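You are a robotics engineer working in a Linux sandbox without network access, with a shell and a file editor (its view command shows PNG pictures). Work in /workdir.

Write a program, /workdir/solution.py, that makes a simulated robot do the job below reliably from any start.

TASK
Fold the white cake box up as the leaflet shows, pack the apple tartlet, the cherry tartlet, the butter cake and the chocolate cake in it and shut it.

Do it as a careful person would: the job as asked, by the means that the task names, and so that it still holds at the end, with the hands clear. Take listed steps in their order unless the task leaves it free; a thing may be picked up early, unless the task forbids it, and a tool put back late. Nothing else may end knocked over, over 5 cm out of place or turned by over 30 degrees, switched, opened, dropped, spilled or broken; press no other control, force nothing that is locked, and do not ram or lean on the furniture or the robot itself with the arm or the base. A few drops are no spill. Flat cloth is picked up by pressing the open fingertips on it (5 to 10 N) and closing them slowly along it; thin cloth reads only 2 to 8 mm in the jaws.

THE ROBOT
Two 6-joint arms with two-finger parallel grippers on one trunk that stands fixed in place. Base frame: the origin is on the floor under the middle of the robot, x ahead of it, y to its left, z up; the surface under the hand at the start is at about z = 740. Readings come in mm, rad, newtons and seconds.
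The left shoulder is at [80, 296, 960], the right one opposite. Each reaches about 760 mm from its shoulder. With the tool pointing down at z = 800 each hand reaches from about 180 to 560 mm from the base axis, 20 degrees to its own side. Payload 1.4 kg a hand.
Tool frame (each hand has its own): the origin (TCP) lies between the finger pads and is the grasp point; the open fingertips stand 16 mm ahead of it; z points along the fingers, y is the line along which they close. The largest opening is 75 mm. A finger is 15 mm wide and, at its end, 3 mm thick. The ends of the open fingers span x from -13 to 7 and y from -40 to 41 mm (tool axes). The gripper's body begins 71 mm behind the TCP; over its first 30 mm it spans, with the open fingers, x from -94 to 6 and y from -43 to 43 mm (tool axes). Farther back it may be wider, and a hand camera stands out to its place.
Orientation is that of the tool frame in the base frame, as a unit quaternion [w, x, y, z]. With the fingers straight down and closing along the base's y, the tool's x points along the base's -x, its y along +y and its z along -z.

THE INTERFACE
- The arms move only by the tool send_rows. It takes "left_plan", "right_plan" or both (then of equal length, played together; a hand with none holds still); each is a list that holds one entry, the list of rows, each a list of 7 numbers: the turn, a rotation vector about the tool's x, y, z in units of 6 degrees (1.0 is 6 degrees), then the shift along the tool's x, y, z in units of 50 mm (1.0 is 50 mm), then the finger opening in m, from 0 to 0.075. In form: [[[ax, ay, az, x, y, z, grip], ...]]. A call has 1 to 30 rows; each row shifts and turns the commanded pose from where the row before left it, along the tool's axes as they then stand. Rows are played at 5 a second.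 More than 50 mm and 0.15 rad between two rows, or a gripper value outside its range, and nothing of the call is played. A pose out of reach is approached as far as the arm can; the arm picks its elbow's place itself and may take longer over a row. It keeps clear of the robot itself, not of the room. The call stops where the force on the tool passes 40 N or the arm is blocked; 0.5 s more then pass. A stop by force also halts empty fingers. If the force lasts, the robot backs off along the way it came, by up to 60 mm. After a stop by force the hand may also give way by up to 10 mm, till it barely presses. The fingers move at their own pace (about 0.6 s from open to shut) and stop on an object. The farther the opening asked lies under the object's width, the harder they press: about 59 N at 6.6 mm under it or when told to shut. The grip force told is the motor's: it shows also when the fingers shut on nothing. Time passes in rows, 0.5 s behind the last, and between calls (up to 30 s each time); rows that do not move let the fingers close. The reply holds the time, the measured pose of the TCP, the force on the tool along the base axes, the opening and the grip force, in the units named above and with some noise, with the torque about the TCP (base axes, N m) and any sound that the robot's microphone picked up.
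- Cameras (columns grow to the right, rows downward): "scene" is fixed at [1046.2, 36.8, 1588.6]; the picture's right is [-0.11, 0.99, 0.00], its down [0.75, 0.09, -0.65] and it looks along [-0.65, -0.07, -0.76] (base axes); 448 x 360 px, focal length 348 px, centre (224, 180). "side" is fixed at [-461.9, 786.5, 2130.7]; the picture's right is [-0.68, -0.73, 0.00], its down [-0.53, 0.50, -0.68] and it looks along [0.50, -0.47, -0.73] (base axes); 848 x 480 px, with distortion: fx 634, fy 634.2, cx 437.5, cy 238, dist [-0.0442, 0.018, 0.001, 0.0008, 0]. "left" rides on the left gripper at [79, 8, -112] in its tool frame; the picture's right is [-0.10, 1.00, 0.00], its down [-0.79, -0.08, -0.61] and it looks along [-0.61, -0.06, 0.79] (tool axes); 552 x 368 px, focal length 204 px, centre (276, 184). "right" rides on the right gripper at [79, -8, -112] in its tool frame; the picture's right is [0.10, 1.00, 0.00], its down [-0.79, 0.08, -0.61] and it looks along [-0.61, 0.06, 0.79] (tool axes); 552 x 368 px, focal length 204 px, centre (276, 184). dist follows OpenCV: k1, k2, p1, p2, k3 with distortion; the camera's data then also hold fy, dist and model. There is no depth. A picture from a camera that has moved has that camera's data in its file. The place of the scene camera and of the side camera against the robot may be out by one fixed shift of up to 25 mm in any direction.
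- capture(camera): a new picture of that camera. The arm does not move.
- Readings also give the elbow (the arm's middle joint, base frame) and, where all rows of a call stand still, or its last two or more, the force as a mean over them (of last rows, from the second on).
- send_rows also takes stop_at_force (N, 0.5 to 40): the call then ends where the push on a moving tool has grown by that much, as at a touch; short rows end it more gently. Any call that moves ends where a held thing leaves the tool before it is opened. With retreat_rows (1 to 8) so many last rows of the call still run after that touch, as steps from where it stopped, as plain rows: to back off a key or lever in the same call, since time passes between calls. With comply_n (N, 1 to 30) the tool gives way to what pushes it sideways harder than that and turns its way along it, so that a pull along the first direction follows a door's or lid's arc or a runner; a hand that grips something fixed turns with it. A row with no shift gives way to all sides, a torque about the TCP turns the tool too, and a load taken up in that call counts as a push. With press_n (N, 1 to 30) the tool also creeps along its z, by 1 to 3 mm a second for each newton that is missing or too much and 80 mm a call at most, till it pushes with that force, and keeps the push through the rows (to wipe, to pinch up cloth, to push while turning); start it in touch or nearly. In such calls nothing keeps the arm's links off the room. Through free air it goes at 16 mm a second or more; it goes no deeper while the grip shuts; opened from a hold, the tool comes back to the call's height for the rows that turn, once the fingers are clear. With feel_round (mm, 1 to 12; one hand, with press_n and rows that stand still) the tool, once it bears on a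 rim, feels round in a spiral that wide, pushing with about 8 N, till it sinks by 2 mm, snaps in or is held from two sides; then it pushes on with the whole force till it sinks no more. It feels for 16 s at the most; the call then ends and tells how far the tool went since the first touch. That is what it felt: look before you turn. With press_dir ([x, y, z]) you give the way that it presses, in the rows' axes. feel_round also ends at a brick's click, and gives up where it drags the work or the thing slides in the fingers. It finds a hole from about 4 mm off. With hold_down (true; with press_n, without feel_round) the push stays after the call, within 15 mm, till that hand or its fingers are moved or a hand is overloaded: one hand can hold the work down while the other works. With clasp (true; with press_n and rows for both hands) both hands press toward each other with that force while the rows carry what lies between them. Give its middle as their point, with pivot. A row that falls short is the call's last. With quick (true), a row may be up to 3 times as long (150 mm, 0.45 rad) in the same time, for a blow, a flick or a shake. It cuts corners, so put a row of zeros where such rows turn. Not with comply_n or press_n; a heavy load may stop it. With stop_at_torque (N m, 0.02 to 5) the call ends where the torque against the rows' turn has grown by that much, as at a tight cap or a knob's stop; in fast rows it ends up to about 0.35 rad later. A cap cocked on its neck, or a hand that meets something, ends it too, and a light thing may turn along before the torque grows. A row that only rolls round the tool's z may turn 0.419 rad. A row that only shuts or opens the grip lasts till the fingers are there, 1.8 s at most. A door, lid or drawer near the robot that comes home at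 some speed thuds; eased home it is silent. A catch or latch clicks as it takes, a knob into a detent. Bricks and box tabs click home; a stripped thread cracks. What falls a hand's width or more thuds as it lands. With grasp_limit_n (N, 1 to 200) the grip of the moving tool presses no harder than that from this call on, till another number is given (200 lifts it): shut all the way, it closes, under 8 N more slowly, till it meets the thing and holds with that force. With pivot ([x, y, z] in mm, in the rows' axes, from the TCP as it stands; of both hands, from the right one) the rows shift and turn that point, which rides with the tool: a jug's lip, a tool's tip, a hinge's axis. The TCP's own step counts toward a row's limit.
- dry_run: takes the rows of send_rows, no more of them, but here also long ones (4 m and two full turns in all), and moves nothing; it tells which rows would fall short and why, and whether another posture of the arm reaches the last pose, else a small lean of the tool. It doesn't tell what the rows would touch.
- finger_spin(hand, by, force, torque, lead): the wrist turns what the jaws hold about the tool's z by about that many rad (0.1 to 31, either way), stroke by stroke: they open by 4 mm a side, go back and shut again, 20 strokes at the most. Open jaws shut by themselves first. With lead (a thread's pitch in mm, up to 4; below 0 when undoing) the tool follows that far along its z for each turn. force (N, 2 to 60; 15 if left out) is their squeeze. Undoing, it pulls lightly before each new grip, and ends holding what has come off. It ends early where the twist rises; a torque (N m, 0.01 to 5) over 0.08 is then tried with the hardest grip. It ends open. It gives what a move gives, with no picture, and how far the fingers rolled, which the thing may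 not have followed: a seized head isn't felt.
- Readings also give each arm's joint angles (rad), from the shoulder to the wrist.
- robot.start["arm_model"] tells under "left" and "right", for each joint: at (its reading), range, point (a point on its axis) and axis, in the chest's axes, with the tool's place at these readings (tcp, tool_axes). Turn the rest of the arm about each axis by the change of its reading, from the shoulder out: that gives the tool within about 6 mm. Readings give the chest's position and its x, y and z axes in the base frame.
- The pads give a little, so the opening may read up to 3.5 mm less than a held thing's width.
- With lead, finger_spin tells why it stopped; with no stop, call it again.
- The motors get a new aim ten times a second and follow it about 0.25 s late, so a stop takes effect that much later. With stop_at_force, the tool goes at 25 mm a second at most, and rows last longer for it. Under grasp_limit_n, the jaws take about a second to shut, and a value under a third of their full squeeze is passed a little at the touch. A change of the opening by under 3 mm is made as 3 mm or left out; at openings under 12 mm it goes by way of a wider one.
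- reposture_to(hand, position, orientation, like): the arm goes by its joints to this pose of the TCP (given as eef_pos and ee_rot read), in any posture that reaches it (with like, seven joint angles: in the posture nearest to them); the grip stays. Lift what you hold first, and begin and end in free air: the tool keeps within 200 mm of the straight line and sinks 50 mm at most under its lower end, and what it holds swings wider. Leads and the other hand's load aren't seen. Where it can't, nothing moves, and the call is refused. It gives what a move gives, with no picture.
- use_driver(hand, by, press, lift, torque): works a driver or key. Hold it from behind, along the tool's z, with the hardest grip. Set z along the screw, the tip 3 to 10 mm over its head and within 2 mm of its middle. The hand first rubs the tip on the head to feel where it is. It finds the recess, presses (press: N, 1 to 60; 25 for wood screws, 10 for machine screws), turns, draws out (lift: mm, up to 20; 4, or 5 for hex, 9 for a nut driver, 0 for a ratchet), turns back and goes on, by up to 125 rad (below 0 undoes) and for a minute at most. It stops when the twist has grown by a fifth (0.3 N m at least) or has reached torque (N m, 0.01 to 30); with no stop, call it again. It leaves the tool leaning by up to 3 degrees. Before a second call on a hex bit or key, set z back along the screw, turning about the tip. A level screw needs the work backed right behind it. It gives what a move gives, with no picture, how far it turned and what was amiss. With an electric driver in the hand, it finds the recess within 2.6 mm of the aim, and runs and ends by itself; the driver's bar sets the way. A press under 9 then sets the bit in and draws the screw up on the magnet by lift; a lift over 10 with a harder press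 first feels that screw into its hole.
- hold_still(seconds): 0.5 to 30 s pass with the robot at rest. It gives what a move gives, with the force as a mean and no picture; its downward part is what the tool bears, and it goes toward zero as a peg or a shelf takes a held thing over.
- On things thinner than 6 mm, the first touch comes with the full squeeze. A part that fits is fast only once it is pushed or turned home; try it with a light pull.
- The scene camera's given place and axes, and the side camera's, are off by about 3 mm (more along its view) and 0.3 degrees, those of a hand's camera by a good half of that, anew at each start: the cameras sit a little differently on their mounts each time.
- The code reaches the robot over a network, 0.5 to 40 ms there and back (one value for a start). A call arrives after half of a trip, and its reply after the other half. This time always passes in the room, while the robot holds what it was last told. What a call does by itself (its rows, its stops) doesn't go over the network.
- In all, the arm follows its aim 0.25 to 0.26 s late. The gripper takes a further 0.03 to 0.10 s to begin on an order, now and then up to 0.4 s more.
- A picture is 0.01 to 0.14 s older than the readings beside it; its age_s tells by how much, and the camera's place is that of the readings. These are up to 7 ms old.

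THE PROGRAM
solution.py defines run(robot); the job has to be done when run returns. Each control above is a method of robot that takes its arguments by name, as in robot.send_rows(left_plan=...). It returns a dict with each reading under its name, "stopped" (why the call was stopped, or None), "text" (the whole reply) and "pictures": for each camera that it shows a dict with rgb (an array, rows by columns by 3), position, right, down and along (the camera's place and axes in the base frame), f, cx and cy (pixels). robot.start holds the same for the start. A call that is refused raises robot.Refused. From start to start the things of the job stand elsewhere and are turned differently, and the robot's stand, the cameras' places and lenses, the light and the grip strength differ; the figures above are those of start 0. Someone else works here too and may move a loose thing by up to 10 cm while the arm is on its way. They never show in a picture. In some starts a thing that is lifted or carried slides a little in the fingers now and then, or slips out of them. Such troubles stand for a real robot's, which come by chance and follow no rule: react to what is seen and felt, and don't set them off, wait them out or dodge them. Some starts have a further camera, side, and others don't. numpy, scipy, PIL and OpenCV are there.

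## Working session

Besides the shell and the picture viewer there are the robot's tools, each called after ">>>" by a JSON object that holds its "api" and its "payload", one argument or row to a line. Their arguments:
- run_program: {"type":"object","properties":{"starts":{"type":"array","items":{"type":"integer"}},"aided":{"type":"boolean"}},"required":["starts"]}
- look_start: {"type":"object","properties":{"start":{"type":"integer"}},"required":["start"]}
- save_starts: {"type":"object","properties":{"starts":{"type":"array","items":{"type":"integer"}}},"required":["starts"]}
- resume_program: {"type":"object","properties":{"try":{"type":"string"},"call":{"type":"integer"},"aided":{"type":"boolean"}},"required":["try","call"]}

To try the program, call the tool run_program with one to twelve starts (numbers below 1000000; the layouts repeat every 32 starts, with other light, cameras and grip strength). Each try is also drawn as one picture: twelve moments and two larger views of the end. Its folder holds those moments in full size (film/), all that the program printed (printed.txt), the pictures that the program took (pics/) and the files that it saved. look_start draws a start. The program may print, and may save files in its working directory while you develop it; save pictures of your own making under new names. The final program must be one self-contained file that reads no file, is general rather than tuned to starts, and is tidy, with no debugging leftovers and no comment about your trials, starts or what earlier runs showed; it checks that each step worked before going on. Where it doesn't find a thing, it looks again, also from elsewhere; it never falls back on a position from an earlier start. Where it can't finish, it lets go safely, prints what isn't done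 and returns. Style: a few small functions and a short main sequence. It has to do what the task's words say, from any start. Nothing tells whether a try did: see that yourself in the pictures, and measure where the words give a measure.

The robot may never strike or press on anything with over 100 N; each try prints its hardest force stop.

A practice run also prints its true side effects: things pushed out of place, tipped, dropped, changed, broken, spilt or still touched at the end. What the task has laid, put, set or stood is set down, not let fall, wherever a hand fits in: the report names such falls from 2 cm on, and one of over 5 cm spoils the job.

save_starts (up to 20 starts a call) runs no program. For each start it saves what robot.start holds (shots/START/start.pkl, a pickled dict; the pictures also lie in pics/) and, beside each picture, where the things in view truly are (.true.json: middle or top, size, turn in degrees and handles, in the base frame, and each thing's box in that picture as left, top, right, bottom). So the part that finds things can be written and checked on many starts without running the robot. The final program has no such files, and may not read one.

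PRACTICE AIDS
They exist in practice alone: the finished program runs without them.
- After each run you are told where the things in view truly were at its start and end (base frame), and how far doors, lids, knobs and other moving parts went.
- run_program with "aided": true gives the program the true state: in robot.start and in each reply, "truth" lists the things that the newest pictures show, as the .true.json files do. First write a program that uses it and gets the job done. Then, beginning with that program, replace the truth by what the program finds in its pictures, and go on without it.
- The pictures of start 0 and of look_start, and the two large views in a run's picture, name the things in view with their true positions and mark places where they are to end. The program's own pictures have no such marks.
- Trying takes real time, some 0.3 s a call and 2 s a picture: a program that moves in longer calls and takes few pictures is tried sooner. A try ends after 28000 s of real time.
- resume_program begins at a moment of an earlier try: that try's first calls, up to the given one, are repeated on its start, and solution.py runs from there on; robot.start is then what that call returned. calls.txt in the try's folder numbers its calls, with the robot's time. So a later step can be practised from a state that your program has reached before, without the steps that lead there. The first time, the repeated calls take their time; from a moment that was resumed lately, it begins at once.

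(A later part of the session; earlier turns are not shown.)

>>> {"api": "run_program", "payload": {
  "starts": [416,494,663,885,901,943,987,1021,1054,1059,1092,1127],
  "aided": true
}}

```text
start 416: the program ran to its end; ended at 1456 s after 657 calls; force stops 0; side effects: none; picture: runs/059_start416/film.png
truly, at the start (base frame, mm): white cake box middle [377.0, 157.0, 741.0], turned -110.0 degrees; apple tartlet middle [441.0, 354.0, 757.0], turned 62.0 degrees; white cake box inside top [379.0, 157.0, 743.0], turned -110.0 degrees; cherry tartlet middle [365.0, 395.0, 757.0], turned 102.0 degrees; butter cake middle [371.0, -107.0, 757.0], turned -88.0 degrees; chocolate cake middle [389.0, -191.0, 757.0], turned -48.0 degrees; white cake box right side middle [339.0, 54.0, 741.0], turned to 0.0 degrees (shut 90.0, open 0.0); white cake box right front ear middle [245.0, 89.0, 741.0], turned to -0.0 degrees (shut 90.0, open 0.0); white cake box right back ear middle [430.0, 20.0, 741.0], turned to 0.0 degrees (shut 90.0, open 0.0); white cake box left front ear middle [322.0, 295.0, 741.0], turned to -0.0 degrees (shut 90.0, open 0.0); white cake box front wall middle [286.0, 191.0, 741.0], turned to -0.0 degrees (shut 90.0, open 0.0); cake board middle [380.0, -149.0, 744.0], turned -168.0 degrees; white cake box wall top middle [260.0, 201.0, 741.0], turned to -0.0 degrees (shut 90.0, open 0.0); white cake box inner wall middle [236.0, 210.0, 741.0], turned to 0.0 degrees (shut 90.0, open 0.0); white cake box left side middle [416.0, 261.0, 741.0], turned to 0.0 degrees (shut 90.0, open 0.0); tartlet board middle [403.0, 375.0, 744.0], turned 62.0 degrees
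truly, at the end (base frame, mm): white cake box middle [450.0, 34.0, 741.0], turned -2.0 degrees; apple tartlet middle [413.0, 72.0, 752.0], turned 9.0 degrees; white cake box inside top [450.0, 35.0, 743.0], turned -2.0 degrees; butter cake middle [489.0, 71.0, 752.0], turned -94.0 degrees; chocolate cake middle [416.0, 11.0, 752.0], turned -5.0 degrees; tartlet board middle [403.0, 375.0, 744.0], turned 62.0 degrees; cake board middle [380.0, -149.0, 744.0], turned -168.0 degrees; white cake box left back ear middle [392.0, 106.0, 765.0], turned to 89.5 degrees (shut 90.0, open 0.0); white cake box back wall middle [452.0, 109.0, 765.0], turned to 87.4 degrees (shut 90.0, open 0.0); white cake box left lid wing middle [370.0, 40.0, 769.0], turned to 94.0 degrees (shut 90.0, open 0.0); white cake box left side middle [364.0, 36.0, 765.0], turned to 90.7 degrees (shut 90.0, open 0.0); white cake box lid middle [450.0, 41.0, 787.0], turned to 93.6 degrees (shut 90.0, open 0.0); white cake box right back ear middle [512.0, 103.0, 765.0], turned to 89.4 degrees (shut 90.0, open 0.0); white cake box wall top middle [448.0, -37.0, 789.0], turned to 89.6 degrees (shut 90.0, open 0.0); white cake box front wall middle [448.0, -41.0, 765.0], turned to 89.4 degrees (shut 90.0, open 0.0); white cake box inner wall middle [448.0, -34.0, 765.0], turned to 90.2 degrees (shut 90.0, open 0.0)
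truly, parts that move: white cake box right side turns from 90 (shut) to 0 (open) degrees: 0 at the start, 0 to 144.9 on the way, 89.4 at the end; white cake box right front ear turns from 90 (shut) to 0 (open) degrees: -0 at the start, -24.3 to 152.2 on the way, 89.6 at the end; white cake box right back ear turns from 90 (shut) to 0 (open) degrees: 0 at the start, -24.3 to 151.2 on the way, 89.4 at the end; white cake box left front ear turns from 90 (shut) to 0 (open) degrees: -0 at the start, -20.3 to 153.1 on the way, 89.6 at the end; white cake box front wall turns from 90 (shut) to 0 (open) degrees: -0 at the start, -2.3 to 92 on the way, 89.4 at the end; white cake box wall top turns from 90 (shut) to 0 (open) degrees: -0 at the start, -0 to 90.2 on the way, 89.6 at the end; white cake box inner wall turns from 90 (shut) to 0 (open) degrees: 0 at the start, 0 to 111.8 on the way, 90.2 at the end; white cake box left side turns from 90 (shut) to 0 (open) degrees: 0 at the start, 0 to 143.4 on the way, 90.7 at the end

start 494: the program ran to its end; ended at 1421 s after 635 calls; force stops 0; side effects: none; picture: runs/059_start494/film.png
truly, at the start (base frame, mm): white cake box middle [416.0, 178.0, 741.0], turned -73.0 degrees; apple tartlet middle [404.0, 394.0, 757.0], turned 62.0 degrees; white cake box inside top [418.0, 179.0, 743.0], turned -73.0 degrees; cherry tartlet middle [328.0, 434.0, 757.0], turned 102.0 degrees; butter cake middle [415.0, -206.0, 757.0], turned 65.0 degrees; chocolate cake middle [437.0, -123.0, 757.0], turned 105.0 degrees; white cake box right front ear middle [354.0, 44.0, 741.0], turned to -0.0 degrees (shut 90.0, open 0.0); white cake box inner wall middle [272.0, 133.0, 741.0], turned to 0.0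 degrees (shut 90.0, open 0.0); white cake box wall top middle [297.0, 141.0, 741.0], turned to -0.0 degrees (shut 90.0, open 0.0); white cake box front wall middle [323.0, 149.0, 741.0], turned to -0.0 degrees (shut 90.0, open 0.0); white cake box right side middle [449.0, 73.0, 741.0], turned to 0.0 degrees (shut 90.0, open 0.0); cake board middle [426.0, -164.0, 744.0], turned -15.0 degrees; tartlet board middle [366.0, 414.0, 744.0], turned 62.0 degrees; white cake box left front ear middle [288.0, 254.0, 741.0], turned to -0.0 degrees (shut 90.0, open 0.0); white cake box right back ear middle [542.0, 103.0, 741.0], turned to 0.0 degrees (shut 90.0, open 0.0); white cake box left side middle [383.0, 284.0, 741.0], turned to 0.0 degrees (shut 90.0, open 0.0)
truly, at the end (base frame, mm): white cake box middle [401.0, 26.0, 741.0], turned -10.0 degrees; apple tartlet middle [370.0, 66.0, 752.0], turned -16.0 degrees; cherry tartlet middle [364.0, 9.0, 752.0], turned -53.0 degrees; butter cake middle [443.0, 51.0, 752.0], turned 62.0 degrees; chocolate cake middle [430.0, -12.0, 752.0], turned 133.0 degrees; tartlet board middle [345.0, 426.0, 744.0], turned 54.0 degrees; cake board middle [426.0, -164.0, 744.0], turned -15.0 degrees; white cake box left back ear middle [353.0, 106.0, 765.0], turned to 89.4 degrees (shut 90.0, open 0.0); white cake box back wall middle [413.0, 100.0, 765.0], turned to 87.4 degrees (shut 90.0, open 0.0); white cake box wall top middle [389.0, -44.0, 788.0], turned to 91.1 degrees (shut 90.0, open 0.0); white cake box left lid wing middle [321.0, 45.0, 769.0], turned to 92.7 degrees (shut 90.0, open 0.0); white cake box left front ear middle [332.0, -34.0, 765.0], turned to 89.6 degrees (shut 90.0, open 0.0); white cake box left side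 middle [315.0, 41.0, 765.0], turned to 89.5 degrees (shut 90.0, open 0.0); white cake box front wall middle [388.0, -47.0, 765.0], turned to 89.4 degrees (shut 90.0, open 0.0); white cake box inner wall middle [389.0, -40.0, 765.0], turned to 89.4 degrees (shut 90.0, open 0.0); white cake box lid flap middle [390.0, -36.0, 766.0], turned to 84.3 degrees (shut 90.0, open 0.0)
truly, parts that move: white cake box right front ear turns from 90 (shut) to 0 (open) degrees: -0 at the start, -21.6 to 156.7 on the way, 89.6 at the end; white cake box inner wall turns from 90 (shut) to 0 (open) degrees: 0 at the start, 0 to 109.2 on the way, 89.4 at the end; white cake box wall top turns from 90 (shut) to 0 (open) degrees: -0 at the start, -0.2 to 97.6 on the way, 91.1 at the end; white cake box front wall turns from 90 (shut) to 0 (open) degrees: -0 at the start, -0.1 to 91.5 on the way, 89.4 at the end; white cake box right side turns from 90 (shut) to 0 (open) degrees: 0 at the start, 0 to 143.9 on the way, 89.5 at the end; white cake box left front ear turns from 90 (shut) to 0 (open) degrees: -0 at the start, -15 to 149.6 on the way, 89.6 at the end; white cake box right back ear turns from 90 (shut) to 0 (open) degrees: 0 at the start, -21.6 to 156.1 on the way, 89.4 at the end; white cake box left side turns from 90 (shut) to 0 (open) degrees: 0 at the start, 0 to 141.7 on the way, 89.5 at the end

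start 663: the program ran to its end; ended at 1393 s after 636 calls; force stops 0; side effects: none; picture: runs/059_start663/film.png
truly, at the start (base frame, mm): white cake box middle [490.0, 160.0, 741.0], turned -43.0 degrees; apple tartlet middle [432.0, 404.0, 757.0], turned -39.0 degrees; white cake box inside top [491.0, 162.0, 743.0], turned -43.0 degrees; cherry tartlet middle [486.0, 471.0, 757.0], turned 1.0 degrees; butter cake middle [512.0, -252.0, 757.0], turned -158.0 degrees; chocolate cake middle [439.0, -298.0, 757.0], turned -118.0 degrees; white cake box left front ear middle [341.0, 163.0, 741.0], turned to -0.0 degrees (shut 90.0, open 0.0); white cake box left side middle [409.0, 236.0, 741.0], turned to 0.0 degrees (shut 90.0, open 0.0); white cake box inner wall middle [386.0, 50.0, 741.0], turned to 0.0 degrees (shut 90.0, open 0.0); white cake box wall top middle [404.0, 70.0, 741.0], turned to -0.0 degrees (shut 90.0, open 0.0); white cake box left back ear middle [476.0, 307.0, 741.0], turned to 0.0 degrees (shut 90.0, open 0.0); white cake box front wall middle [423.0, 89.0, 741.0], turned to -0.0 degrees (shut 90.0, open 0.0); white cake box right front ear middle [501.0, 12.0, 741.0], turned to -0.0 degrees (shut 90.0, open 0.0); tartlet board middle [459.0, 438.0, 744.0], turned -39.0 degrees; cake board middle [476.0, -275.0, 744.0], turned 122.0 degrees; white cake box back wall middle [556.0, 232.0, 741.0], turned to -0.0 degrees (shut 90.0, open 0.0)
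truly, at the end (base frame, mm): white cake box middle [461.0, -1.0, 741.0], turned -1.0 degrees; apple tartlet middle [420.0, -28.0, 752.0], turned -16.0 degrees; white cake box inside top [461.0, 0.0, 743.0], turned -1.0 degrees; cherry tartlet middle [422.0, 26.0, 752.0], turned 69.0 degrees; butter cake middle [494.0, 33.0, 752.0], turned -118.0 degrees; chocolate cake middle [495.0, -29.0, 752.0], turned -13.0 degrees; cake board middle [476.0, -275.0, 744.0], turned 122.0 degrees; tartlet board middle [459.0, 438.0, 744.0], turned -39.0 degrees; white cake box left back ear middle [402.0, 71.0, 765.0], turned to 89.4 degrees (shut 90.0, open 0.0); white cake box left front ear middle [402.0, -71.0, 765.0], turned to 89.6 degrees (shut 90.0, open 0.0); white cake box wall top middle [459.0, -72.0, 788.0], turned to 92.1 degrees (shut 90.0, open 0.0); white cake box back wall middle [463.0, 74.0, 765.0], turned to 87.4 degrees (shut 90.0, open 0.0); white cake box front wall middle [459.0, -76.0, 765.0], turned to 89.5 degrees (shut 90.0, open 0.0); white cake box inner wall middle [460.0, -69.0, 765.0], turned to 88.5 degrees (shut 90.0, open 0.0); white cake box left lid wing middle [379.0, 5.0, 769.0], turned to 89.4 degrees (shut 90.0, open 0.0); white cake box lid flap middle [460.0, -64.0, 766.0], turned to 84.1 degrees (shut 90.0, open 0.0)
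truly, parts that move: white cake box left front ear turns from 90 (shut) to 0 (open) degrees: -0 at the start, -22 to 156.2 on the way, 89.6 at the end; white cake box left side turns from 90 (shut) to 0 (open) degrees: 0 at the start, -0.1 to 144 on the way, 89.5 at the end; white cake box inner wall turns from 90 (shut) to 0 (open) degrees: 0 at the start, 0 to 107.4 on the way, 88.5 at the end; white cake box wall top turns from 90 (shut) to 0 (open) degrees: -0 at the start, -0.1 to 97.5 on the way, 92.1 at the end; white cake box left back ear turns from 90 (shut) to 0 (open) degrees: 0 at the start, -21.9 to 156.3 on the way, 89.4 at the end; white cake box front wall turns from 90 (shut) to 0 (open) degrees: -0 at the start, -1.2 to 91.5 on the way, 89.5 at the end; white cake box right front ear turns from 90 (shut) to 0 (open) degrees: -0 at the start, -18.7 to 149.7 on the way, 89.6 at the end; white cake box back wall turns from 90 (shut) to 0 (open) degrees: -0 at the start, -7.2 to 90.6 on the way, 87.4 at the end

start 885: the program ran to its end; ended at 1648 s after 743 calls; force stops 0; side effects: none; picture: runs/059_start885/film.png
truly, at the start (base frame, mm): white cake box middle [520.0, 147.0, 741.0], turned 79.0 degrees; apple tartlet middle [630.0, 418.0, 757.0], turned 76.0 degrees; white cake box inside top [518.0, 147.0, 743.0], turned 79.0 degrees; cherry tartlet middle [547.0, 439.0, 757.0], turned 116.0 degrees; butter cake middle [438.0, -338.0, 757.0], turned 60.0 degrees; chocolate cake middle [468.0, -258.0, 757.0], turned 100.0 degrees; white cake box lid middle [333.0, 184.0, 741.0], turned to 0.0 degrees (shut 90.0, open 0.0); white cake box right lid wing middle [350.0, 282.0, 741.0], turned to 0.0 degrees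 (shut 90.0, open 0.0); white cake box back wall middle [424.0, 166.0, 741.0], turned to -0.0 degrees (shut 90.0, open 0.0); white cake box lid flap middle [247.0, 201.0, 741.0], turned to -0.0 degrees (shut 90.0, open 0.0); white cake box left lid wing middle [311.0, 87.0, 741.0], turned to 0.0 degrees (shut 90.0, open 0.0); white cake box right back ear middle [446.0, 274.0, 741.0], turned to 0.0 degrees (shut 90.0, open 0.0); white cake box left back ear middle [403.0, 58.0, 741.0], turned to 0.0 degrees (shut 90.0, open 0.0); white cake box left side middle [498.0, 39.0, 741.0], turned to 0.0 degrees (shut 90.0, open 0.0); white cake box right side middle [541.0, 255.0, 741.0], turned to 0.0 degrees (shut 90.0, open 0.0); cake board middle [453.0, -298.0, 744.0], turned -20.0 degrees
truly, at the end (base frame, mm): white cake box middle [460.0, -77.0, 741.0], turned -4.0 degrees; apple tartlet middle [425.0, -63.0, 752.0], turned 22.0 degrees; white cake box inside top [460.0, -75.0, 743.0], turned -4.0 degrees; cherry tartlet middle [414.0, -113.0, 752.0], turned 175.0 degrees; butter cake middle [504.0, -63.0, 752.0], turned 61.0 degrees; chocolate cake middle [493.0, -111.0, 752.0], turned 179.0 degrees; cake board middle [453.0, -298.0, 744.0], turned -20.0 degrees; white cake box left front ear middle [398.0, -144.0, 764.0], turned to 89.6 degrees (shut 90.0, open 0.0); white cake box wall top middle [454.0, -148.0, 789.0], turned to 89.0 degrees (shut 90.0, open 0.0); white cake box front wall middle [454.0, -151.0, 765.0], turned to 89.4 degrees (shut 90.0, open 0.0); white cake box inner wall middle [454.0, -144.0, 765.0], turned to 90.2 degrees (shut 90.0, open 0.0); white cake box left side middle [374.0, -71.0, 765.0], turned to 91.6 degrees (shut 90.0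, open 0.0); white cake box left lid wing middle [384.0, -8.0, 842.0], turned to 95.3 degrees (shut 90.0, open 0.0); white cake box lid flap middle [464.0, -27.0, 927.0], turned to 9.5 degrees (shut 90.0, open 0.0); white cake box right front ear middle [511.0, -152.0, 764.0], turned to 89.6 degrees (shut 90.0, open 0.0); white cake box lid middle [466.0, 4.0, 844.0], turned to 56.0 degrees (shut 90.0, open 0.0)
truly, parts that move: white cake box lid turns from 90 (shut) to 0 (open) degrees: 0 at the start, -0.3 to 91.8 on the way, 56 at the end; white cake box right lid wing turns from 90 (shut) to 0 (open) degrees: 0 at the start, 0 to 166.1 on the way, 98.1 at the end; white cake box back wall turns from 90 (shut) to 0 (open) degrees: -0 at the start, -3.6 to 90.6 on the way, 52.4 at the end; white cake box lid flap turns from 90 (shut) to 0 (open) degrees: -0 at the start, -9.4 to 105.7 on the way, 9.5 at the end; white cake box left lid wing turns from 90 (shut) to 0 (open) degrees: 0 at the start, 0 to 160.8 on the way, 95.3 at the end; white cake box right back ear turns from 90 (shut) to 0 (open) degrees: 0 at the start, -16.6 to 150.6 on the way, 88.8 at the end; white cake box left back ear turns from 90 (shut) to 0 (open) degrees: 0 at the start, -17.2 to 155.5 on the way, 91.8 at the end; white cake box left side turns from 90 (shut) to 0 (open) degrees: 0 at the start, -0.1 to 142.3 on the way, 91.6 at the end
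Not done: shut lid

start 901: the program ran to its end; ended at 1489 s after 675 calls; force stops 0; side effects: none; picture: runs/059_start901/film.png
truly, at the start (base frame, mm): white cake box middle [402.0, 20.0, 741.0], turned -111.0 degrees; apple tartlet middle [459.0, 272.0, 757.0], turned -11.0 degrees; white cake box inside top [403.0, 20.0, 743.0], turned -111.0 degrees; cherry tartlet middle [475.0, 356.0, 757.0], turned 29.0 degrees; butter cake middle [408.0, -265.0, 757.0], turned 178.0 degrees; chocolate cake middle [323.0, -277.0, 757.0], turned -142.0 degrees; white cake box right side middle [362.0, -83.0, 741.0], turned to 0.0 degrees (shut 90.0, open 0.0); white cake box right front ear middle [269.0, -47.0, 741.0], turned to -0.0 degrees (shut 90.0, open 0.0); white cake box right back ear middle [453.0, -117.0, 741.0], turned to 0.0 degrees (shut 90.0, open 0.0); white cake box front wall middle [311.0, 55.0, 741.0], turned to -0.0 degrees (shut 90.0, open 0.0); white cake box wall top middle [285.0, 65.0, 741.0], turned to -0.0 degrees (shut 90.0, open 0.0); white cake box inner wall middle [261.0, 74.0, 741.0], turned to 0.0 degrees (shut 90.0, open 0.0); cake board middle [365.0, -271.0, 744.0], turned 98.0 degrees; white cake box left front ear middle [348.0, 159.0, 741.0], turned to -0.0 degrees (shut 90.0, open 0.0); white cake box back wall middle [493.0, -15.0, 741.0], turned to -0.0 degrees (shut 90.0, open 0.0); white cake box right lid wing middle [546.0, -142.0, 741.0], turned to 0.0 degrees (shut 90.0, open 0.0)
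truly, at the end (base frame, mm): white cake box middle [465.0, -3.0, 741.0], turned -1.0 degrees; apple tartlet middle [433.0, 31.0, 752.0], turned -96.0 degrees; white cake box inside top [465.0, -2.0, 743.0], turned -1.0 degrees; cherry tartlet middle [501.0, -26.0, 752.0], turned 105.0 degrees; butter cake middle [430.0, -33.0, 752.0], turned -74.0 degrees; chocolate cake middle [500.0, 26.0, 752.0], turned -11.0 degrees; cake board middle [365.0, -271.0, 744.0], turned 98.0 degrees; tartlet board middle [467.0, 314.0, 744.0], turned -11.0 degrees; white cake box left back ear middle [406.0, 68.0, 765.0], turned to 89.4 degrees (shut 90.0, open 0.0); white cake box left front ear middle [407.0, -73.0, 765.0], turned to 89.6 degrees (shut 90.0, open 0.0); white cake box wall top middle [464.0, -74.0, 788.0], turned to 92.0 degrees (shut 90.0, open 0.0); white cake box back wall middle [466.0, 72.0, 765.0], turned to 87.4 degrees (shut 90.0, open 0.0); white cake box front wall middle [464.0, -78.0, 765.0], turned to 89.4 degrees (shut 90.0, open 0.0); white cake box inner wall middle [464.0, -71.0, 765.0], turned to 88.1 degrees (shut 90.0, open 0.0); white cake box lid flap middle [465.0, -66.0, 766.0], turned to 84.6 degrees (shut 90.0, open 0.0); white cake box left lid wing middle [384.0, 2.0, 769.0], turned to 91.2 degrees (shut 90.0, open 0.0)
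truly, parts that move: white cake box right side turns from 90 (shut) to 0 (open) degrees: 0 at the start, 0 to 147.9 on the way, 91.6 at the end; white cake box right front ear turns from 90 (shut) to 0 (open) degrees: -0 at the start, -32.9 to 155.8 on the way, 89.6 at the end; white cake box right back ear turns from 90 (shut) to 0 (open) degrees: 0 at the start, -32.8 to 155.7 on the way, 89.5 at the end; white cake box front wall turns from 90 (shut) to 0 (open) degrees: -0 at the start, -1.9 to 91 on the way, 89.4 at the end; white cake box wall top turns from 90 (shut) to 0 (open) degrees: -0 at the start, -0 to 96.9 on the way, 92 at the end; white cake box inner wall turns from 90 (shut) to 0 (open) degrees: 0 at the start, 0 to 103.2 on the way, 88.1 at the end; white cake box left front ear turns from 90 (shut) to 0 (open) degrees: -0 at the start, -18.6 to 155.2 on the way, 89.6 at the end; white cake box back wall turns from 90 (shut) to 0 (open) degrees: -0 at the start, -6.5 to 90.6 on the way, 87.4 at the end

start 943: the program ran to its end; ended at 1340 s after 624 calls; force stops 0; side effects: none; picture: runs/059_start943/film.png
truly, at the start (base frame, mm): white cake box middle [325.0, 109.0, 741.0], turned -98.0 degrees; apple tartlet middle [424.0, 459.0, 757.0], turned 160.0 degrees; white cake box inside top [327.0, 109.0, 743.0], turned -98.0 degrees; cherry tartlet middle [394.0, 379.0, 757.0], turned -160.0 degrees; butter cake middle [312.0, -136.0, 757.0], turned -11.0 degrees; chocolate cake middle [398.0, -138.0, 757.0], turned 29.0 degrees; white cake box right side middle [310.0, 0.0, 741.0], turned to 0.0 degrees (shut 90.0, open 0.0); white cake box right front ear middle [211.0, 14.0, 741.0], turned to -0.0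 degrees (shut 90.0, open 0.0); white cake box front wall middle [228.0, 123.0, 741.0], turned to -0.0 degrees (shut 90.0, open 0.0); white cake box wall top middle [202.0, 126.0, 741.0], turned to -0.0 degrees (shut 90.0, open 0.0); white cake box right back ear middle [406.0, -14.0, 741.0], turned to 0.0 degrees (shut 90.0, open 0.0); white cake box left side middle [341.0, 218.0, 741.0], turned to 0.0 degrees (shut 90.0, open 0.0); white cake box inner wall middle [176.0, 130.0, 741.0], turned to 0.0 degrees (shut 90.0, open 0.0); white cake box left front ear middle [242.0, 232.0, 741.0], turned to -0.0 degrees (shut 90.0, open 0.0); cake board middle [355.0, -137.0, 744.0], turned -91.0 degrees; white cake box back wall middle [422.0, 95.0, 741.0], turned to -0.0 degrees (shut 90.0, open 0.0)
truly, at the end (base frame, mm): white cake box middle [394.0, 19.0, 741.0], turned -21.0 degrees; apple tartlet middle [370.0, 65.0, 752.0], turned 85.0 degrees; white cake box inside top [395.0, 21.0, 743.0], turned -21.0 degrees; cherry tartlet middle [351.0, 10.0, 752.0], turned 68.0 degrees; butter cake middle [442.0, 38.0, 752.0], turned -32.0 degrees; chocolate cake middle [414.0, -21.0, 752.0], turned 42.0 degrees; tartlet board middle [409.0, 419.0, 744.0], turned 160.0 degrees; cake board middle [355.0, -137.0, 744.0], turned -91.0 degrees; white cake box left back ear middle [364.0, 107.0, 764.0], turned to 89.5 degrees (shut 90.0, open 0.0); white cake box left lid wing middle [319.0, 52.0, 769.0], turned to 91.5 degrees (shut 90.0, open 0.0); white cake box left side middle [314.0, 50.0, 765.0], turned to 91.0 degrees (shut 90.0, open 0.0); white cake box wall top middle [369.0, -47.0, 788.0], turned to 91.0 degrees (shut 90.0, open 0.0); white cake box back wall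 middle [421.0, 89.0, 765.0], turned to 87.4 degrees (shut 90.0, open 0.0); white cake box front wall middle [368.0, -50.0, 765.0], turned to 89.4 degrees (shut 90.0, open 0.0); white cake box inner wall middle [370.0, -44.0, 765.0], turned to 89.3 degrees (shut 90.0, open 0.0); white cake box left front ear middle [316.0, -27.0, 765.0], turned to 89.6 degrees (shut 90.0, open 0.0)
truly, parts that move: white cake box right side turns from 90 (shut) to 0 (open) degrees: 0 at the start, 0 to 142.8 on the way, 89.4 at the end; white cake box right front ear turns from 90 (shut) to 0 (open) degrees: -0 at the start, -18.5 to 150.1 on the way, 89.6 at the end; white cake box front wall turns from 90 (shut) to 0 (open) degrees: -0 at the start, -0.1 to 91.1 on the way, 89.4 at the end; white cake box wall top turns from 90 (shut) to 0 (open) degrees: -0 at the start, -0 to 97.3 on the way, 91 at the end; white cake box right back ear turns from 90 (shut) to 0 (open) degrees: 0 at the start, -18.4 to 156.2 on the way, 89.4 at the end; white cake box left side turns from 90 (shut) to 0 (open) degrees: 0 at the start, 0 to 142.8 on the way, 91 at the end; white cake box inner wall turns from 90 (shut) to 0 (open) degrees: 0 at the start, 0 to 109.4 on the way, 89.3 at the end; white cake box left front ear turns from 90 (shut) to 0 (open) degrees: -0 at the start, -18.3 to 155 on the way, 89.6 at the end

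start 987: the program ran to its end; ended at 1796 s after 797 calls; force stops 0; side effects: none; picture: runs/059_start987/film.png
truly, at the start (base frame, mm): white cake box middle [346.0, -85.0, 741.0], turned -90.0 degrees; apple tartlet middle [360.0, 201.0, 757.0], turned 99.0 degrees; white cake box inside top [348.0, -85.0, 743.0], turned -90.0 degrees; cherry tartlet middle [275.0, 187.0, 757.0], turned 139.0 degrees; butter cake middle [285.0, -301.0, 757.0], turned -19.0 degrees; chocolate cake middle [370.0, -314.0, 757.0], turned 21.0 degrees; white cake box left front ear middle [247.0, 26.0, 741.0], turned to -0.0 degrees (shut 90.0, open 0.0); white cake box left side middle [347.0, 25.0, 741.0], turned to 0.0 degrees (shut 90.0, open 0.0); white cake box front wall middle [248.0, -84.0, 741.0], turned to -0.0 degrees (shut 90.0, open 0.0); white cake box wall top middle [222.0, -84.0, 741.0], turned to -0.0 degrees (shut 90.0, open 0.0); white cake box inner wall middle [195.0, -84.0, 741.0], turned to 0.0 degrees (shut 90.0, open 0.0); white cake box right front ear middle [246.0, -194.0, 741.0], turned to -0.0 degrees (shut 90.0, open 0.0); white cake box right side middle [345.0, -195.0, 741.0], turned to 0.0 degrees (shut 90.0, open 0.0); tartlet board middle [318.0, 194.0, 744.0], turned 99.0 degrees; white cake box left back ear middle [444.0, 24.0, 741.0], turned to 0.0 degrees (shut 90.0, open 0.0); cake board middle [327.0, -308.0, 744.0], turned -99.0 degrees
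truly, at the end (base frame, mm): white cake box middle [443.0, 9.0, 741.0], turned 1.0 degrees; apple tartlet middle [411.0, 38.0, 752.0], turned 23.0 degrees; white cake box inside top [443.0, 11.0, 743.0], turned 1.0 degrees; cherry tartlet middle [406.0, -17.0, 752.0], turned -176.0 degrees; butter cake middle [476.0, -18.0, 752.0], turned 143.0 degrees; chocolate cake middle [480.0, 42.0, 752.0], turned 157.0 degrees; cake board middle [330.0, -308.0, 744.0], turned -99.0 degrees; tartlet board middle [318.0, 194.0, 744.0], turned 99.0 degrees; white cake box left back ear middle [382.0, 79.0, 765.0], turned to 89.4 degrees (shut 90.0, open 0.0); white cake box left front ear middle [386.0, -62.0, 765.0], turned to 89.6 degrees (shut 90.0, open 0.0); white cake box wall top middle [444.0, -62.0, 789.0], turned to 88.8 degrees (shut 90.0, open 0.0); white cake box back wall middle [442.0, 84.0, 765.0], turned to 87.5 degrees (shut 90.0, open 0.0); white cake box front wall middle [444.0, -65.0, 765.0], turned to 89.4 degrees (shut 90.0, open 0.0); white cake box inner wall middle [444.0, -58.0, 765.0], turned to 90.9 degrees (shut 90.0, open 0.0); white cake box lid flap middle [444.0, -54.0, 766.0], turned to 85.2 degrees (shut 90.0, open 0.0); white cake box left lid wing middle [361.0, 13.0, 769.0], turned to 91.3 degrees (shut 90.0, open 0.0)
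truly, parts that move: white cake box left front ear turns from 90 (shut) to 0 (open) degrees: -0 at the start, -16.7 to 155.2 on the way, 89.6 at the end; white cake box left side turns from 90 (shut) to 0 (open) degrees: 0 at the start, 0 to 142.1 on the way, 89.4 at the end; white cake box front wall turns from 90 (shut) to 0 (open) degrees: -0 at the start, -0 to 90.7 on the way, 89.4 at the end; white cake box wall top turns from 90 (shut) to 0 (open) degrees: -0 at the start, -0.2 to 97.6 on the way, 88.8 at the end; white cake box inner wall turns from 90 (shut) to 0 (open) degrees: 0 at the start, 0 to 108.6 on the way, 90.9 at the end; white cake box right front ear turns from 90 (shut) to 0 (open) degrees: -0 at the start, -16.9 to 155.6 on the way, 89.6 at the end; white cake box right side turns from 90 (shut) to 0 (open) degrees: 0 at the start, 0 to 142.2 on the way, 91.6 at the end; white cake box left back ear turns from 90 (shut) to 0 (open) degrees: 0 at the start, -16.6 to 155.4 on the way, 89.4 at the end

start 1021: the program ran to its end; ended at 1329 s after 624 calls; force stops 0; side effects: none; picture: runs/059_start1021/film.png
truly, at the start (base frame, mm): white cake box middle [465.0, -44.0, 741.0], turned -114.0 degrees; apple tartlet middle [402.0, 185.0, 757.0], turned 83.0 degrees; white cake box inside top [467.0, -44.0, 743.0], turned -114.0 degrees; cherry tartlet middle [317.0, 195.0, 757.0], turned 123.0 degrees; butter cake middle [330.0, -405.0, 757.0], turned 11.0 degrees; chocolate cake middle [410.0, -374.0, 757.0], turned 51.0 degrees; white cake box inner wall middle [327.0, 18.0, 741.0], turned to 0.0 degrees (shut 90.0, open 0.0); white cake box wall top middle [351.0, 7.0, 741.0], turned to -0.0 degrees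 (shut 90.0, open 0.0); white cake box left front ear middle [419.0, 98.0, 741.0], turned to -0.0 degrees (shut 90.0, open 0.0); white cake box front wall middle [376.0, -4.0, 741.0], turned to -0.0 degrees (shut 90.0, open 0.0); tartlet board middle [360.0, 190.0, 744.0], turned 83.0 degrees; white cake box right front ear middle [329.0, -103.0, 741.0], turned to -0.0 degrees (shut 90.0, open 0.0); white cake box left side middle [510.0, 57.0, 741.0], turned to 0.0 degrees (shut 90.0, open 0.0); white cake box right side middle [420.0, -144.0, 741.0], turned to 0.0 degrees (shut 90.0, open 0.0); white cake box right back ear middle [509.0, -184.0, 741.0], turned to 0.0 degrees (shut 90.0, open 0.0); white cake box left back ear middle [599.0, 17.0, 741.0], turned to 0.0 degrees (shut 90.0, open 0.0)
truly, at the end (base frame, mm): white cake box middle [451.0, 17.0, 741.0], turned -177.0 degrees; apple tartlet middle [484.0, -11.0, 752.0], turned 25.0 degrees; white cake box inside top [451.0, 15.0, 743.0], turned -177.0 degrees; cherry tartlet middle [410.0, 48.0, 752.0], turned 63.0 degrees; butter cake middle [488.0, 47.0, 752.0], turned 40.0 degrees; chocolate cake middle [418.0, -19.0, 752.0], turned -12.0 degrees; cake board middle [370.0, -390.0, 744.0], turned -69.0 degrees; tartlet board middle [360.0, 190.0, 744.0], turned 83.0 degrees; white cake box right front ear middle [391.0, 85.0, 765.0], turned to 89.6 degrees (shut 90.0, open 0.0); white cake box right back ear middle [395.0, -57.0, 764.0], turned to 89.5 degrees (shut 90.0, open 0.0); white cake box wall top middle [448.0, 87.0, 789.0], turned to 90.5 degrees (shut 90.0, open 0.0); white cake box front wall middle [448.0, 91.0, 765.0], turned to 89.4 degrees (shut 90.0, open 0.0); white cake box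 back wall middle [454.0, -59.0, 765.0], turned to 87.4 degrees (shut 90.0, open 0.0); white cake box inner wall middle [448.0, 84.0, 765.0], turned to 90.0 degrees (shut 90.0, open 0.0); white cake box lid flap middle [448.0, 80.0, 767.0], turned to 84.4 degrees (shut 90.0, open 0.0); white cake box right lid wing middle [371.0, 8.0, 769.0], turned to 94.9 degrees (shut 90.0, open 0.0)
truly, parts that move: white cake box inner wall turns from 90 (shut) to 0 (open) degrees: 0 at the start, 0 to 109.4 on the way, 90 at the end; white cake box wall top turns from 90 (shut) to 0 (open) degrees: -0 at the start, -0.2 to 97.6 on the way, 90.5 at the end; white cake box left front ear turns from 90 (shut) to 0 (open) degrees: -0 at the start, -44.9 to 152.1 on the way, 89.6 at the end; white cake box front wall turns from 90 (shut) to 0 (open) degrees: -0 at the start, -1.8 to 91.6 on the way, 89.4 at the end; white cake box right front ear turns from 90 (shut) to 0 (open) degrees: -0 at the start, -17.6 to 155.6 on the way, 89.6 at the end; white cake box left side turns from 90 (shut) to 0 (open) degrees: 0 at the start, 0 to 151.1 on the way, 89.4 at the end; white cake box right side turns from 90 (shut) to 0 (open) degrees: 0 at the start, 0 to 142.4 on the way, 91 at the end; white cake box right back ear turns from 90 (shut) to 0 (open) degrees: 0 at the start, -17.5 to 155.8 on the way, 89.5 at the end

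start 1054: the program ran to its end; ended at 1378 s after 632 calls; force stops 0; side effects: none; picture: runs/059_start1054/film.png
truly, at the start (base frame, mm): white cake box middle [414.0, 112.0, 741.0], turned -81.0 degrees; apple tartlet middle [442.0, 429.0, 757.0], turned 135.0 degrees; white cake box inside top [416.0, 112.0, 743.0], turned -81.0 degrees; cherry tartlet middle [382.0, 368.0, 757.0], turned 175.0 degrees; butter cake middle [428.0, -178.0, 757.0], turned 52.0 degrees; chocolate cake middle [468.0, -102.0, 757.0], turned 92.0 degrees; white cake box left front ear middle [298.0, 204.0, 741.0], turned to -0.0 degrees (shut 90.0, open 0.0); white cake box right front ear middle [333.0, -13.0, 741.0], turned to -0.0 degrees (shut 90.0, open 0.0); white cake box left side middle [397.0, 221.0, 741.0], turned to 0.0 degrees (shut 90.0, open 0.0); white cake box inner wall middle [265.0, 87.0, 741.0], turned to 0.0 degrees (shut 90.0, open 0.0); white cake box wall top middle [291.0, 92.0, 741.0], turned to -0.0 degrees (shut 90.0, open 0.0); white cake box front wall middle [318.0, 96.0, 741.0], turned to -0.0 degrees (shut 90.0, open 0.0); white cake box right side middle [432.0, 3.0, 741.0], turned to 0.0 degrees (shut 90.0, open 0.0); tartlet board middle [412.0, 398.0, 744.0], turned 135.0 degrees; white cake box left back ear middle [493.0, 236.0, 741.0], turned to 0.0 degrees (shut 90.0, open 0.0); cake board middle [448.0, -140.0, 744.0], turned -28.0 degrees
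truly, at the end (base frame, mm): white cake box middle [385.0, 53.0, 741.0], turned 10.0 degrees; white cake box inside top [385.0, 54.0, 743.0], turned 10.0 degrees; butter cake middle [420.0, 33.0, 752.0], turned 86.0 degrees; chocolate cake middle [341.0, 74.0, 752.0], turned -169.0 degrees; tartlet board middle [412.0, 398.0, 744.0], turned 135.0 degrees; white cake box left back ear middle [314.0, 113.0, 765.0], turned to 89.4 degrees (shut 90.0, open 0.0); white cake box back wall middle [372.0, 127.0, 765.0], turned to 87.4 degrees (shut 90.0, open 0.0); white cake box right back ear middle [432.0, 133.0, 765.0], turned to 89.4 degrees (shut 90.0, open 0.0); white cake box lid middle [384.0, 60.0, 787.0], turned to 93.7 degrees (shut 90.0, open 0.0); white cake box left lid wing middle [304.0, 43.0, 769.0], turned to 92.2 degrees (shut 90.0, open 0.0); white cake box left side middle [299.0, 38.0, 765.0], turned to 89.4 degrees (shut 90.0, open 0.0); cake board middle [448.0, -140.0, 744.0], turned -28.0 degrees; white cake box right lid wing middle [463.0, 70.0, 769.0], turned to 98.3 degrees (shut 90.0, open 0.0); white cake box left front ear middle [340.0, -27.0, 765.0], turned to 89.6 degrees (shut 90.0, open 0.0); white cake box right side middle [470.0, 67.0, 765.0], turned to 89.4 degrees (shut 90.0, open 0.0); white cake box wall top middle [397.0, -17.0, 789.0], turned to 89.8 degrees (shut 90.0, open 0.0)
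truly, parts that move: white cake box left front ear turns from 90 (shut) to 0 (open) degrees: -0 at the start, -15.8 to 153.6 on the way, 89.6 at the end; white cake box right front ear turns from 90 (shut) to 0 (open) degrees: -0 at the start, -38.8 to 156.1 on the way, 89.6 at the end; white cake box left side turns from 90 (shut) to 0 (open) degrees: 0 at the start, 0 to 141.8 on the way, 89.4 at the end; white cake box inner wall turns from 90 (shut) to 0 (open) degrees: 0 at the start, 0 to 110.1 on the way, 90.7 at the end; white cake box wall top turns from 90 (shut) to 0 (open) degrees: -0 at the start, -0.1 to 97.4 on the way, 89.8 at the end; white cake box front wall turns from 90 (shut) to 0 (open) degrees: -0 at the start, -0.9 to 90.7 on the way, 89.4 at the end; white cake box right side turns from 90 (shut) to 0 (open) degrees: 0 at the start, 0 to 149.4 on the way, 89.4 at the end; white cake box left back ear turns from 90 (shut) to 0 (open) degrees: 0 at the start, -15.7 to 156.4 on the way, 89.4 at the end

start 1059: the program ran to its end; ended at 513 s after 214 calls; force stops 0; side effects: none; picture: runs/059_start1059/film.png
truly, at the start (base frame, mm): white cake box middle [408.0, -87.0, 741.0], turned -67.0 degrees; apple tartlet middle [370.0, 294.0, 757.0], turned 154.0 degrees; white cake box inside top [409.0, -86.0, 743.0], turned -67.0 degrees; cherry tartlet middle [333.0, 216.0, 757.0], turned -166.0 degrees; butter cake middle [507.0, -286.0, 757.0], turned -68.0 degrees; chocolate cake middle [554.0, -359.0, 757.0], turned -28.0 degrees; white cake box left side middle [365.0, 15.0, 741.0], turned to 0.0 degrees (shut 90.0, open 0.0); white cake box left front ear middle [273.0, -24.0, 741.0], turned to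 -0.0 degrees (shut 90.0, open 0.0); white cake box left back ear middle [455.0, 52.0, 741.0], turned to 0.0 degrees (shut 90.0, open 0.0); tartlet board middle [352.0, 255.0, 744.0], turned 154.0 degrees; white cake box front wall middle [318.0, -125.0, 741.0], turned to -0.0 degrees (shut 90.0, open 0.0); white cake box back wall middle [498.0, -49.0, 741.0], turned to -0.0 degrees (shut 90.0, open 0.0); white cake box wall top middle [293.0, -135.0, 741.0], turned to -0.0 degrees (shut 90.0, open 0.0); white cake box left lid wing middle [548.0, 79.0, 741.0], turned to 0.0 degrees (shut 90.0, open 0.0); white cake box inner wall middle [268.0, -145.0, 741.0], turned to 0.0 degrees (shut 90.0, open 0.0); white cake box lid middle [583.0, -14.0, 741.0], turned to 0.0 degrees (shut 90.0, open 0.0)
truly, at the end (base frame, mm): white cake box middle [402.0, -85.0, 742.0], turned -69.0 degrees; apple tartlet middle [370.0, 294.0, 757.0], turned 154.0 degrees; white cake box inside top [403.0, -85.0, 743.0], turned -69.0 degrees; cherry tartlet middle [333.0, 216.0, 757.0], turned -166.0 degrees; butter cake middle [507.0, -286.0, 757.0], turned -68.0 degrees; chocolate cake middle [554.0, -359.0, 757.0], turned -28.0 degrees; white cake box right front ear middle [347.0, -213.0, 765.0], turned to -30.2 degrees (shut 90.0, open 0.0); tartlet board middle [352.0, 255.0, 744.0], turned 154.0 degrees; white cake box inner wall middle [260.0, -138.0, 742.0], turned to 0.1 degrees (shut 90.0, open 0.0); white cake box wall top middle [285.0, -129.0, 742.0], turned to 0.1 degrees (shut 90.0, open 0.0); white cake box right side middle [432.0, -166.0, 765.0], turned to 90.4 degrees (shut 90.0, open 0.0); white cake box front wall middle [310.0, -119.0, 742.0], turned to 0.2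 degrees (shut 90.0, open 0.0); cake board middle [531.0, -323.0, 744.0], turned -148.0 degrees; white cake box right back ear middle [524.0, -146.0, 765.0], turned to -30.3 degrees (shut 90.0, open 0.0); white cake box left front ear middle [270.0, -17.0, 742.0], turned to 0.1 degrees (shut 90.0, open 0.0); white cake box left side middle [363.0, 18.0, 742.0], turned to -0.0 degrees (shut 90.0, open 0.0)
truly, parts that move: white cake box left side turns from 90 (shut) to 0 (open) degrees: 0 at the start, 0 to 6.3 on the way, -0 at the end; white cake box left front ear turns from 90 (shut) to 0 (open) degrees: -0 at the start, -0.3 to 0.1 on the way, 0.1 at the end; white cake box left back ear turns from 90 (shut) to 0 (open) degrees: 0 at the start, -0.2 to 0.2 on the way, 0.1 at the end; white cake box front wall turns from 90 (shut) to 0 (open) degrees: -0 at the start, -0 to 3.6 on the way, 0.2 at the end; white cake box back wall turns from 90 (shut) to 0 (open) degrees: -0 at the start, -0 to 12.4 on the way, -0 at the end; white cake box wall top turns from 90 (shut) to 0 (open) degrees: -0 at the start, -0 to 0.1 on the way, 0.1 at the end; white cake box left lid wing turns from 90 (shut) to 0 (open) degrees: 0 at the start, 0 to 0.2 on the way, 0.2 at the end; white cake box inner wall turns from 90 (shut) to 0 (open) degrees: 0 at the start, 0 to 0.1 on the way, 0.1 at the end
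Not done: bend left side
Not done: tuck right front ear
Not done: tuck right back ear
Not done: tuck left front ear
Not done: tuck left back ear
Not done: tip forward front
Not done: close front tabs
Not done: pry right wing
Not done: pry left wing
Not done: bend right wing
Not done: bend left wing
Not done: fold flap flap
Not done: pack cakes
Not done: shut lid

start 1092: the program ran to its end; ended at 1513 s after 696 calls; force stops 0; side effects: none; picture: runs/059_start1092/film.png
truly, at the start (base frame, mm): white cake box middle [468.0, 69.0, 741.0], turned 95.0 degrees; apple tartlet middle [266.0, 327.0, 757.0], turned -82.0 degrees; white cake box inside top [467.0, 69.0, 743.0], turned 95.0 degrees; cherry tartlet middle [351.0, 339.0, 757.0], turned -42.0 degrees; butter cake middle [337.0, -260.0, 757.0], turned -126.0 degrees; chocolate cake middle [299.0, -338.0, 757.0], turned -86.0 degrees; white cake box left lid wing middle [285.0, -48.0, 741.0], turned to 0.0 degrees (shut 90.0, open 0.0); white cake box left back ear middle [382.0, -49.0, 741.0], turned to 0.0 degrees (shut 90.0, open 0.0); white cake box right lid wing middle [267.0, 151.0, 741.0], turned to 0.0 degrees (shut 90.0, open 0.0); white cake box right back ear middle [362.0, 170.0, 741.0], turned to 0.0 degrees (shut 90.0, open 0.0); white cake box lid middle [279.0, 52.0, 741.0], turned to 0.0 degrees (shut 90.0, open 0.0); white cake box back wall middle [371.0, 60.0, 741.0], turned to -0.0 degrees (shut 90.0, open 0.0); white cake box left side middle [478.0, -40.0, 741.0], turned to 0.0 degrees (shut 90.0, open 0.0); white cake box lid flap middle [191.0, 44.0, 741.0], turned to 0.0 degrees (shut 90.0, open 0.0); white cake box right side middle [458.0, 179.0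, 741.0], turned to 0.0 degrees (shut 90.0, open 0.0); cake board middle [318.0, -299.0, 744.0], turned 154.0 degrees
truly, at the end (base frame, mm): white cake box middle [457.0, -10.0, 741.0], turned 0.0 degrees; apple tartlet middle [414.0, 22.0, 752.0], turned -162.0 degrees; white cake box inside top [457.0, -8.0, 743.0], turned 0.0 degrees; cherry tartlet middle [492.0, -41.0, 752.0], turned 21.0 degrees; butter cake middle [494.0, 25.0, 752.0], turned -90.0 degrees; chocolate cake middle [422.0, -39.0, 752.0], turned -7.0 degrees; tartlet board middle [308.0, 333.0, 744.0], turned -82.0 degrees; cake board middle [318.0, -299.0, 744.0], turned 154.0 degrees; white cake box left front ear middle [399.0, -80.0, 765.0], turned to 89.6 degrees (shut 90.0, open 0.0); white cake box left back ear middle [397.0, 61.0, 765.0], turned to 89.4 degrees (shut 90.0, open 0.0); white cake box wall top middle [457.0, -81.0, 789.0], turned to 90.5 degrees (shut 90.0, open 0.0); white cake box front wall middle [457.0, -84.0, 765.0], turned to 89.4 degrees (shut 90.0, open 0.0); white cake box inner wall middle [457.0, -77.0, 765.0], turned to 89.5 degrees (shut 90.0, open 0.0); white cake box lid flap middle [457.0, -73.0, 766.0], turned to 85.5 degrees (shut 90.0, open 0.0); white cake box back wall middle [457.0, 65.0, 765.0], turned to 88.1 degrees (shut 90.0, open 0.0); white cake box left side middle [370.0, -9.0, 765.0], turned to 89.4 degrees (shut 90.0, open 0.0)
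truly, parts that move: white cake box left lid wing turns from 90 (shut) to 0 (open) degrees: 0 at the start, 0 to 160.5 on the way, 94.5 at the end; white cake box left back ear turns from 90 (shut) to 0 (open) degrees: 0 at the start, -70.9 to 155.7 on the way, 89.4 at the end; white cake box right lid wing turns from 90 (shut) to 0 (open) degrees: 0 at the start, 0 to 164.7 on the way, 97.1 at the end; white cake box right back ear turns from 90 (shut) to 0 (open) degrees: 0 at the start, -16.4 to 155.2 on the way, 89.4 at the end; white cake box lid turns from 90 (shut) to 0 (open) degrees: 0 at the start, -0.3 to 93.3 on the way, 93.3 at the end; white cake box back wall turns from 90 (shut) to 0 (open) degrees: -0 at the start, -13.1 to 90.6 on the way, 88.1 at the end; white cake box left side turns from 90 (shut) to 0 (open) degrees: 0 at the start, 0 to 158.7 on the way, 89.4 at the end; white cake box lid flap turns from 90 (shut) to 0 (open) degrees: 0 at the start, -3.9 to 126.7 on the way, 85.5 at the end

start 1127: the program ran to its end; ended at 1772 s after 749 calls; force stops 0; side effects: chocolate cake broken; picture: runs/059_start1127/film.png
truly, at the start (base frame, mm): white cake box middle [457.0, -94.0, 741.0], turned -99.0 degrees; apple tartlet middle [342.0, 184.0, 757.0], turned -53.0 degrees; white cake box inside top [458.0, -94.0, 743.0], turned -99.0 degrees; cherry tartlet middle [410.0, 236.0, 757.0], turned -13.0 degrees; butter cake middle [451.0, -289.0, 757.0], turned -174.0 degrees; chocolate cake middle [368.0, -312.0, 757.0], turned -134.0 degrees; white cake box left front ear middle [376.0, 31.0, 741.0], turned to -0.0 degrees (shut 90.0, open 0.0); white cake box inner wall middle [307.0, -69.0, 741.0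], turned to 0.0 degrees (shut 90.0, open 0.0); white cake box wall top middle [334.0, -73.0, 741.0], turned to -0.0 degrees (shut 90.0, open 0.0); white cake box front wall middle [360.0, -78.0, 741.0], turned to -0.0 degrees (shut 90.0, open 0.0); white cake box right front ear middle [340.0, -186.0, 741.0], turned to -0.0 degrees (shut 90.0, open 0.0); cake board middle [410.0, -300.0, 744.0], turned 106.0 degrees; white cake box right side middle [439.0, -202.0, 741.0], turned to 0.0 degrees (shut 90.0, open 0.0); tartlet board middle [376.0, 210.0, 744.0], turned -53.0 degrees; white cake box left side middle [475.0, 15.0, 741.0], turned to 0.0 degrees (shut 90.0, open 0.0); white cake box right back ear middle [534.0, -218.0, 741.0], turned to 0.0 degrees (shut 90.0, open 0.0)
truly, at the end (base frame, mm): white cake box middle [453.0, -18.0, 741.0], turned -2.0 degrees; apple tartlet middle [419.0, 16.0, 752.0], turned -5.0 degrees; white cake box inside top [453.0, -16.0, 743.0], turned -2.0 degrees; cherry tartlet middle [486.0, -42.0, 752.0], turned 72.0 degrees; butter cake middle [486.0, 15.0, 752.0], turned -62.0 degrees; chocolate cake middle [413.0, -45.0, 752.0], turned -55.0 degrees; tartlet board middle [376.0, 210.0, 744.0], turned -53.0 degrees; cake board middle [410.0, -300.0, 744.0], turned 106.0 degrees; white cake box left lid wing middle [373.0, 49.0, 842.0], turned to 92.1 degrees (shut 90.0, open 0.0); white cake box left front ear middle [393.0, -87.0, 765.0], turned to 89.6 degrees (shut 90.0, open 0.0); white cake box lid middle [455.0, 65.0, 845.0], turned to 54.8 degrees (shut 90.0, open 0.0); white cake box lid flap middle [454.0, 34.0, 926.0], turned to 17.9 degrees (shut 90.0, open 0.0); white cake box wall top middle [451.0, -89.0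, 789.0], turned to 87.8 degrees (shut 90.0, open 0.0); white cake box left back ear middle [394.0, 55.0, 765.0], turned to 88.6 degrees (shut 90.0, open 0.0); white cake box front wall middle [451.0, -92.0, 765.0], turned to 89.4 degrees (shut 90.0, open 0.0); white cake box inner wall middle [451.0, -85.0, 766.0], turned to 91.3 degrees (shut 90.0, open 0.0)
truly, parts that move: white cake box left front ear turns from 90 (shut) to 0 (open) degrees: -0 at the start, -13.5 to 154.9 on the way, 89.6 at the end; white cake box inner wall turns from 90 (shut) to 0 (open) degrees: 0 at the start, 0 to 107.5 on the way, 91.3 at the end; white cake box wall top turns from 90 (shut) to 0 (open) degrees: -0 at the start, -0.1 to 97.6 on the way, 87.8 at the end; white cake box front wall turns from 90 (shut) to 0 (open) degrees: -0 at the start, -1.5 to 90.6 on the way, 89.4 at the end; white cake box right front ear turns from 90 (shut) to 0 (open) degrees: -0 at the start, -50.9 to 150.4 on the way, 89.6 at the end; white cake box right side turns from 90 (shut) to 0 (open) degrees: 0 at the start, 0 to 153.5 on the way, 89.4 at the end; white cake box left side turns from 90 (shut) to 0 (open) degrees: 0 at the start, 0 to 141 on the way, 89.1 at the end; white cake box right back ear turns from 90 (shut) to 0 (open) degrees: 0 at the start, -55 to 150.3 on the way, 88.2 at the end
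Not done: shut lid
```

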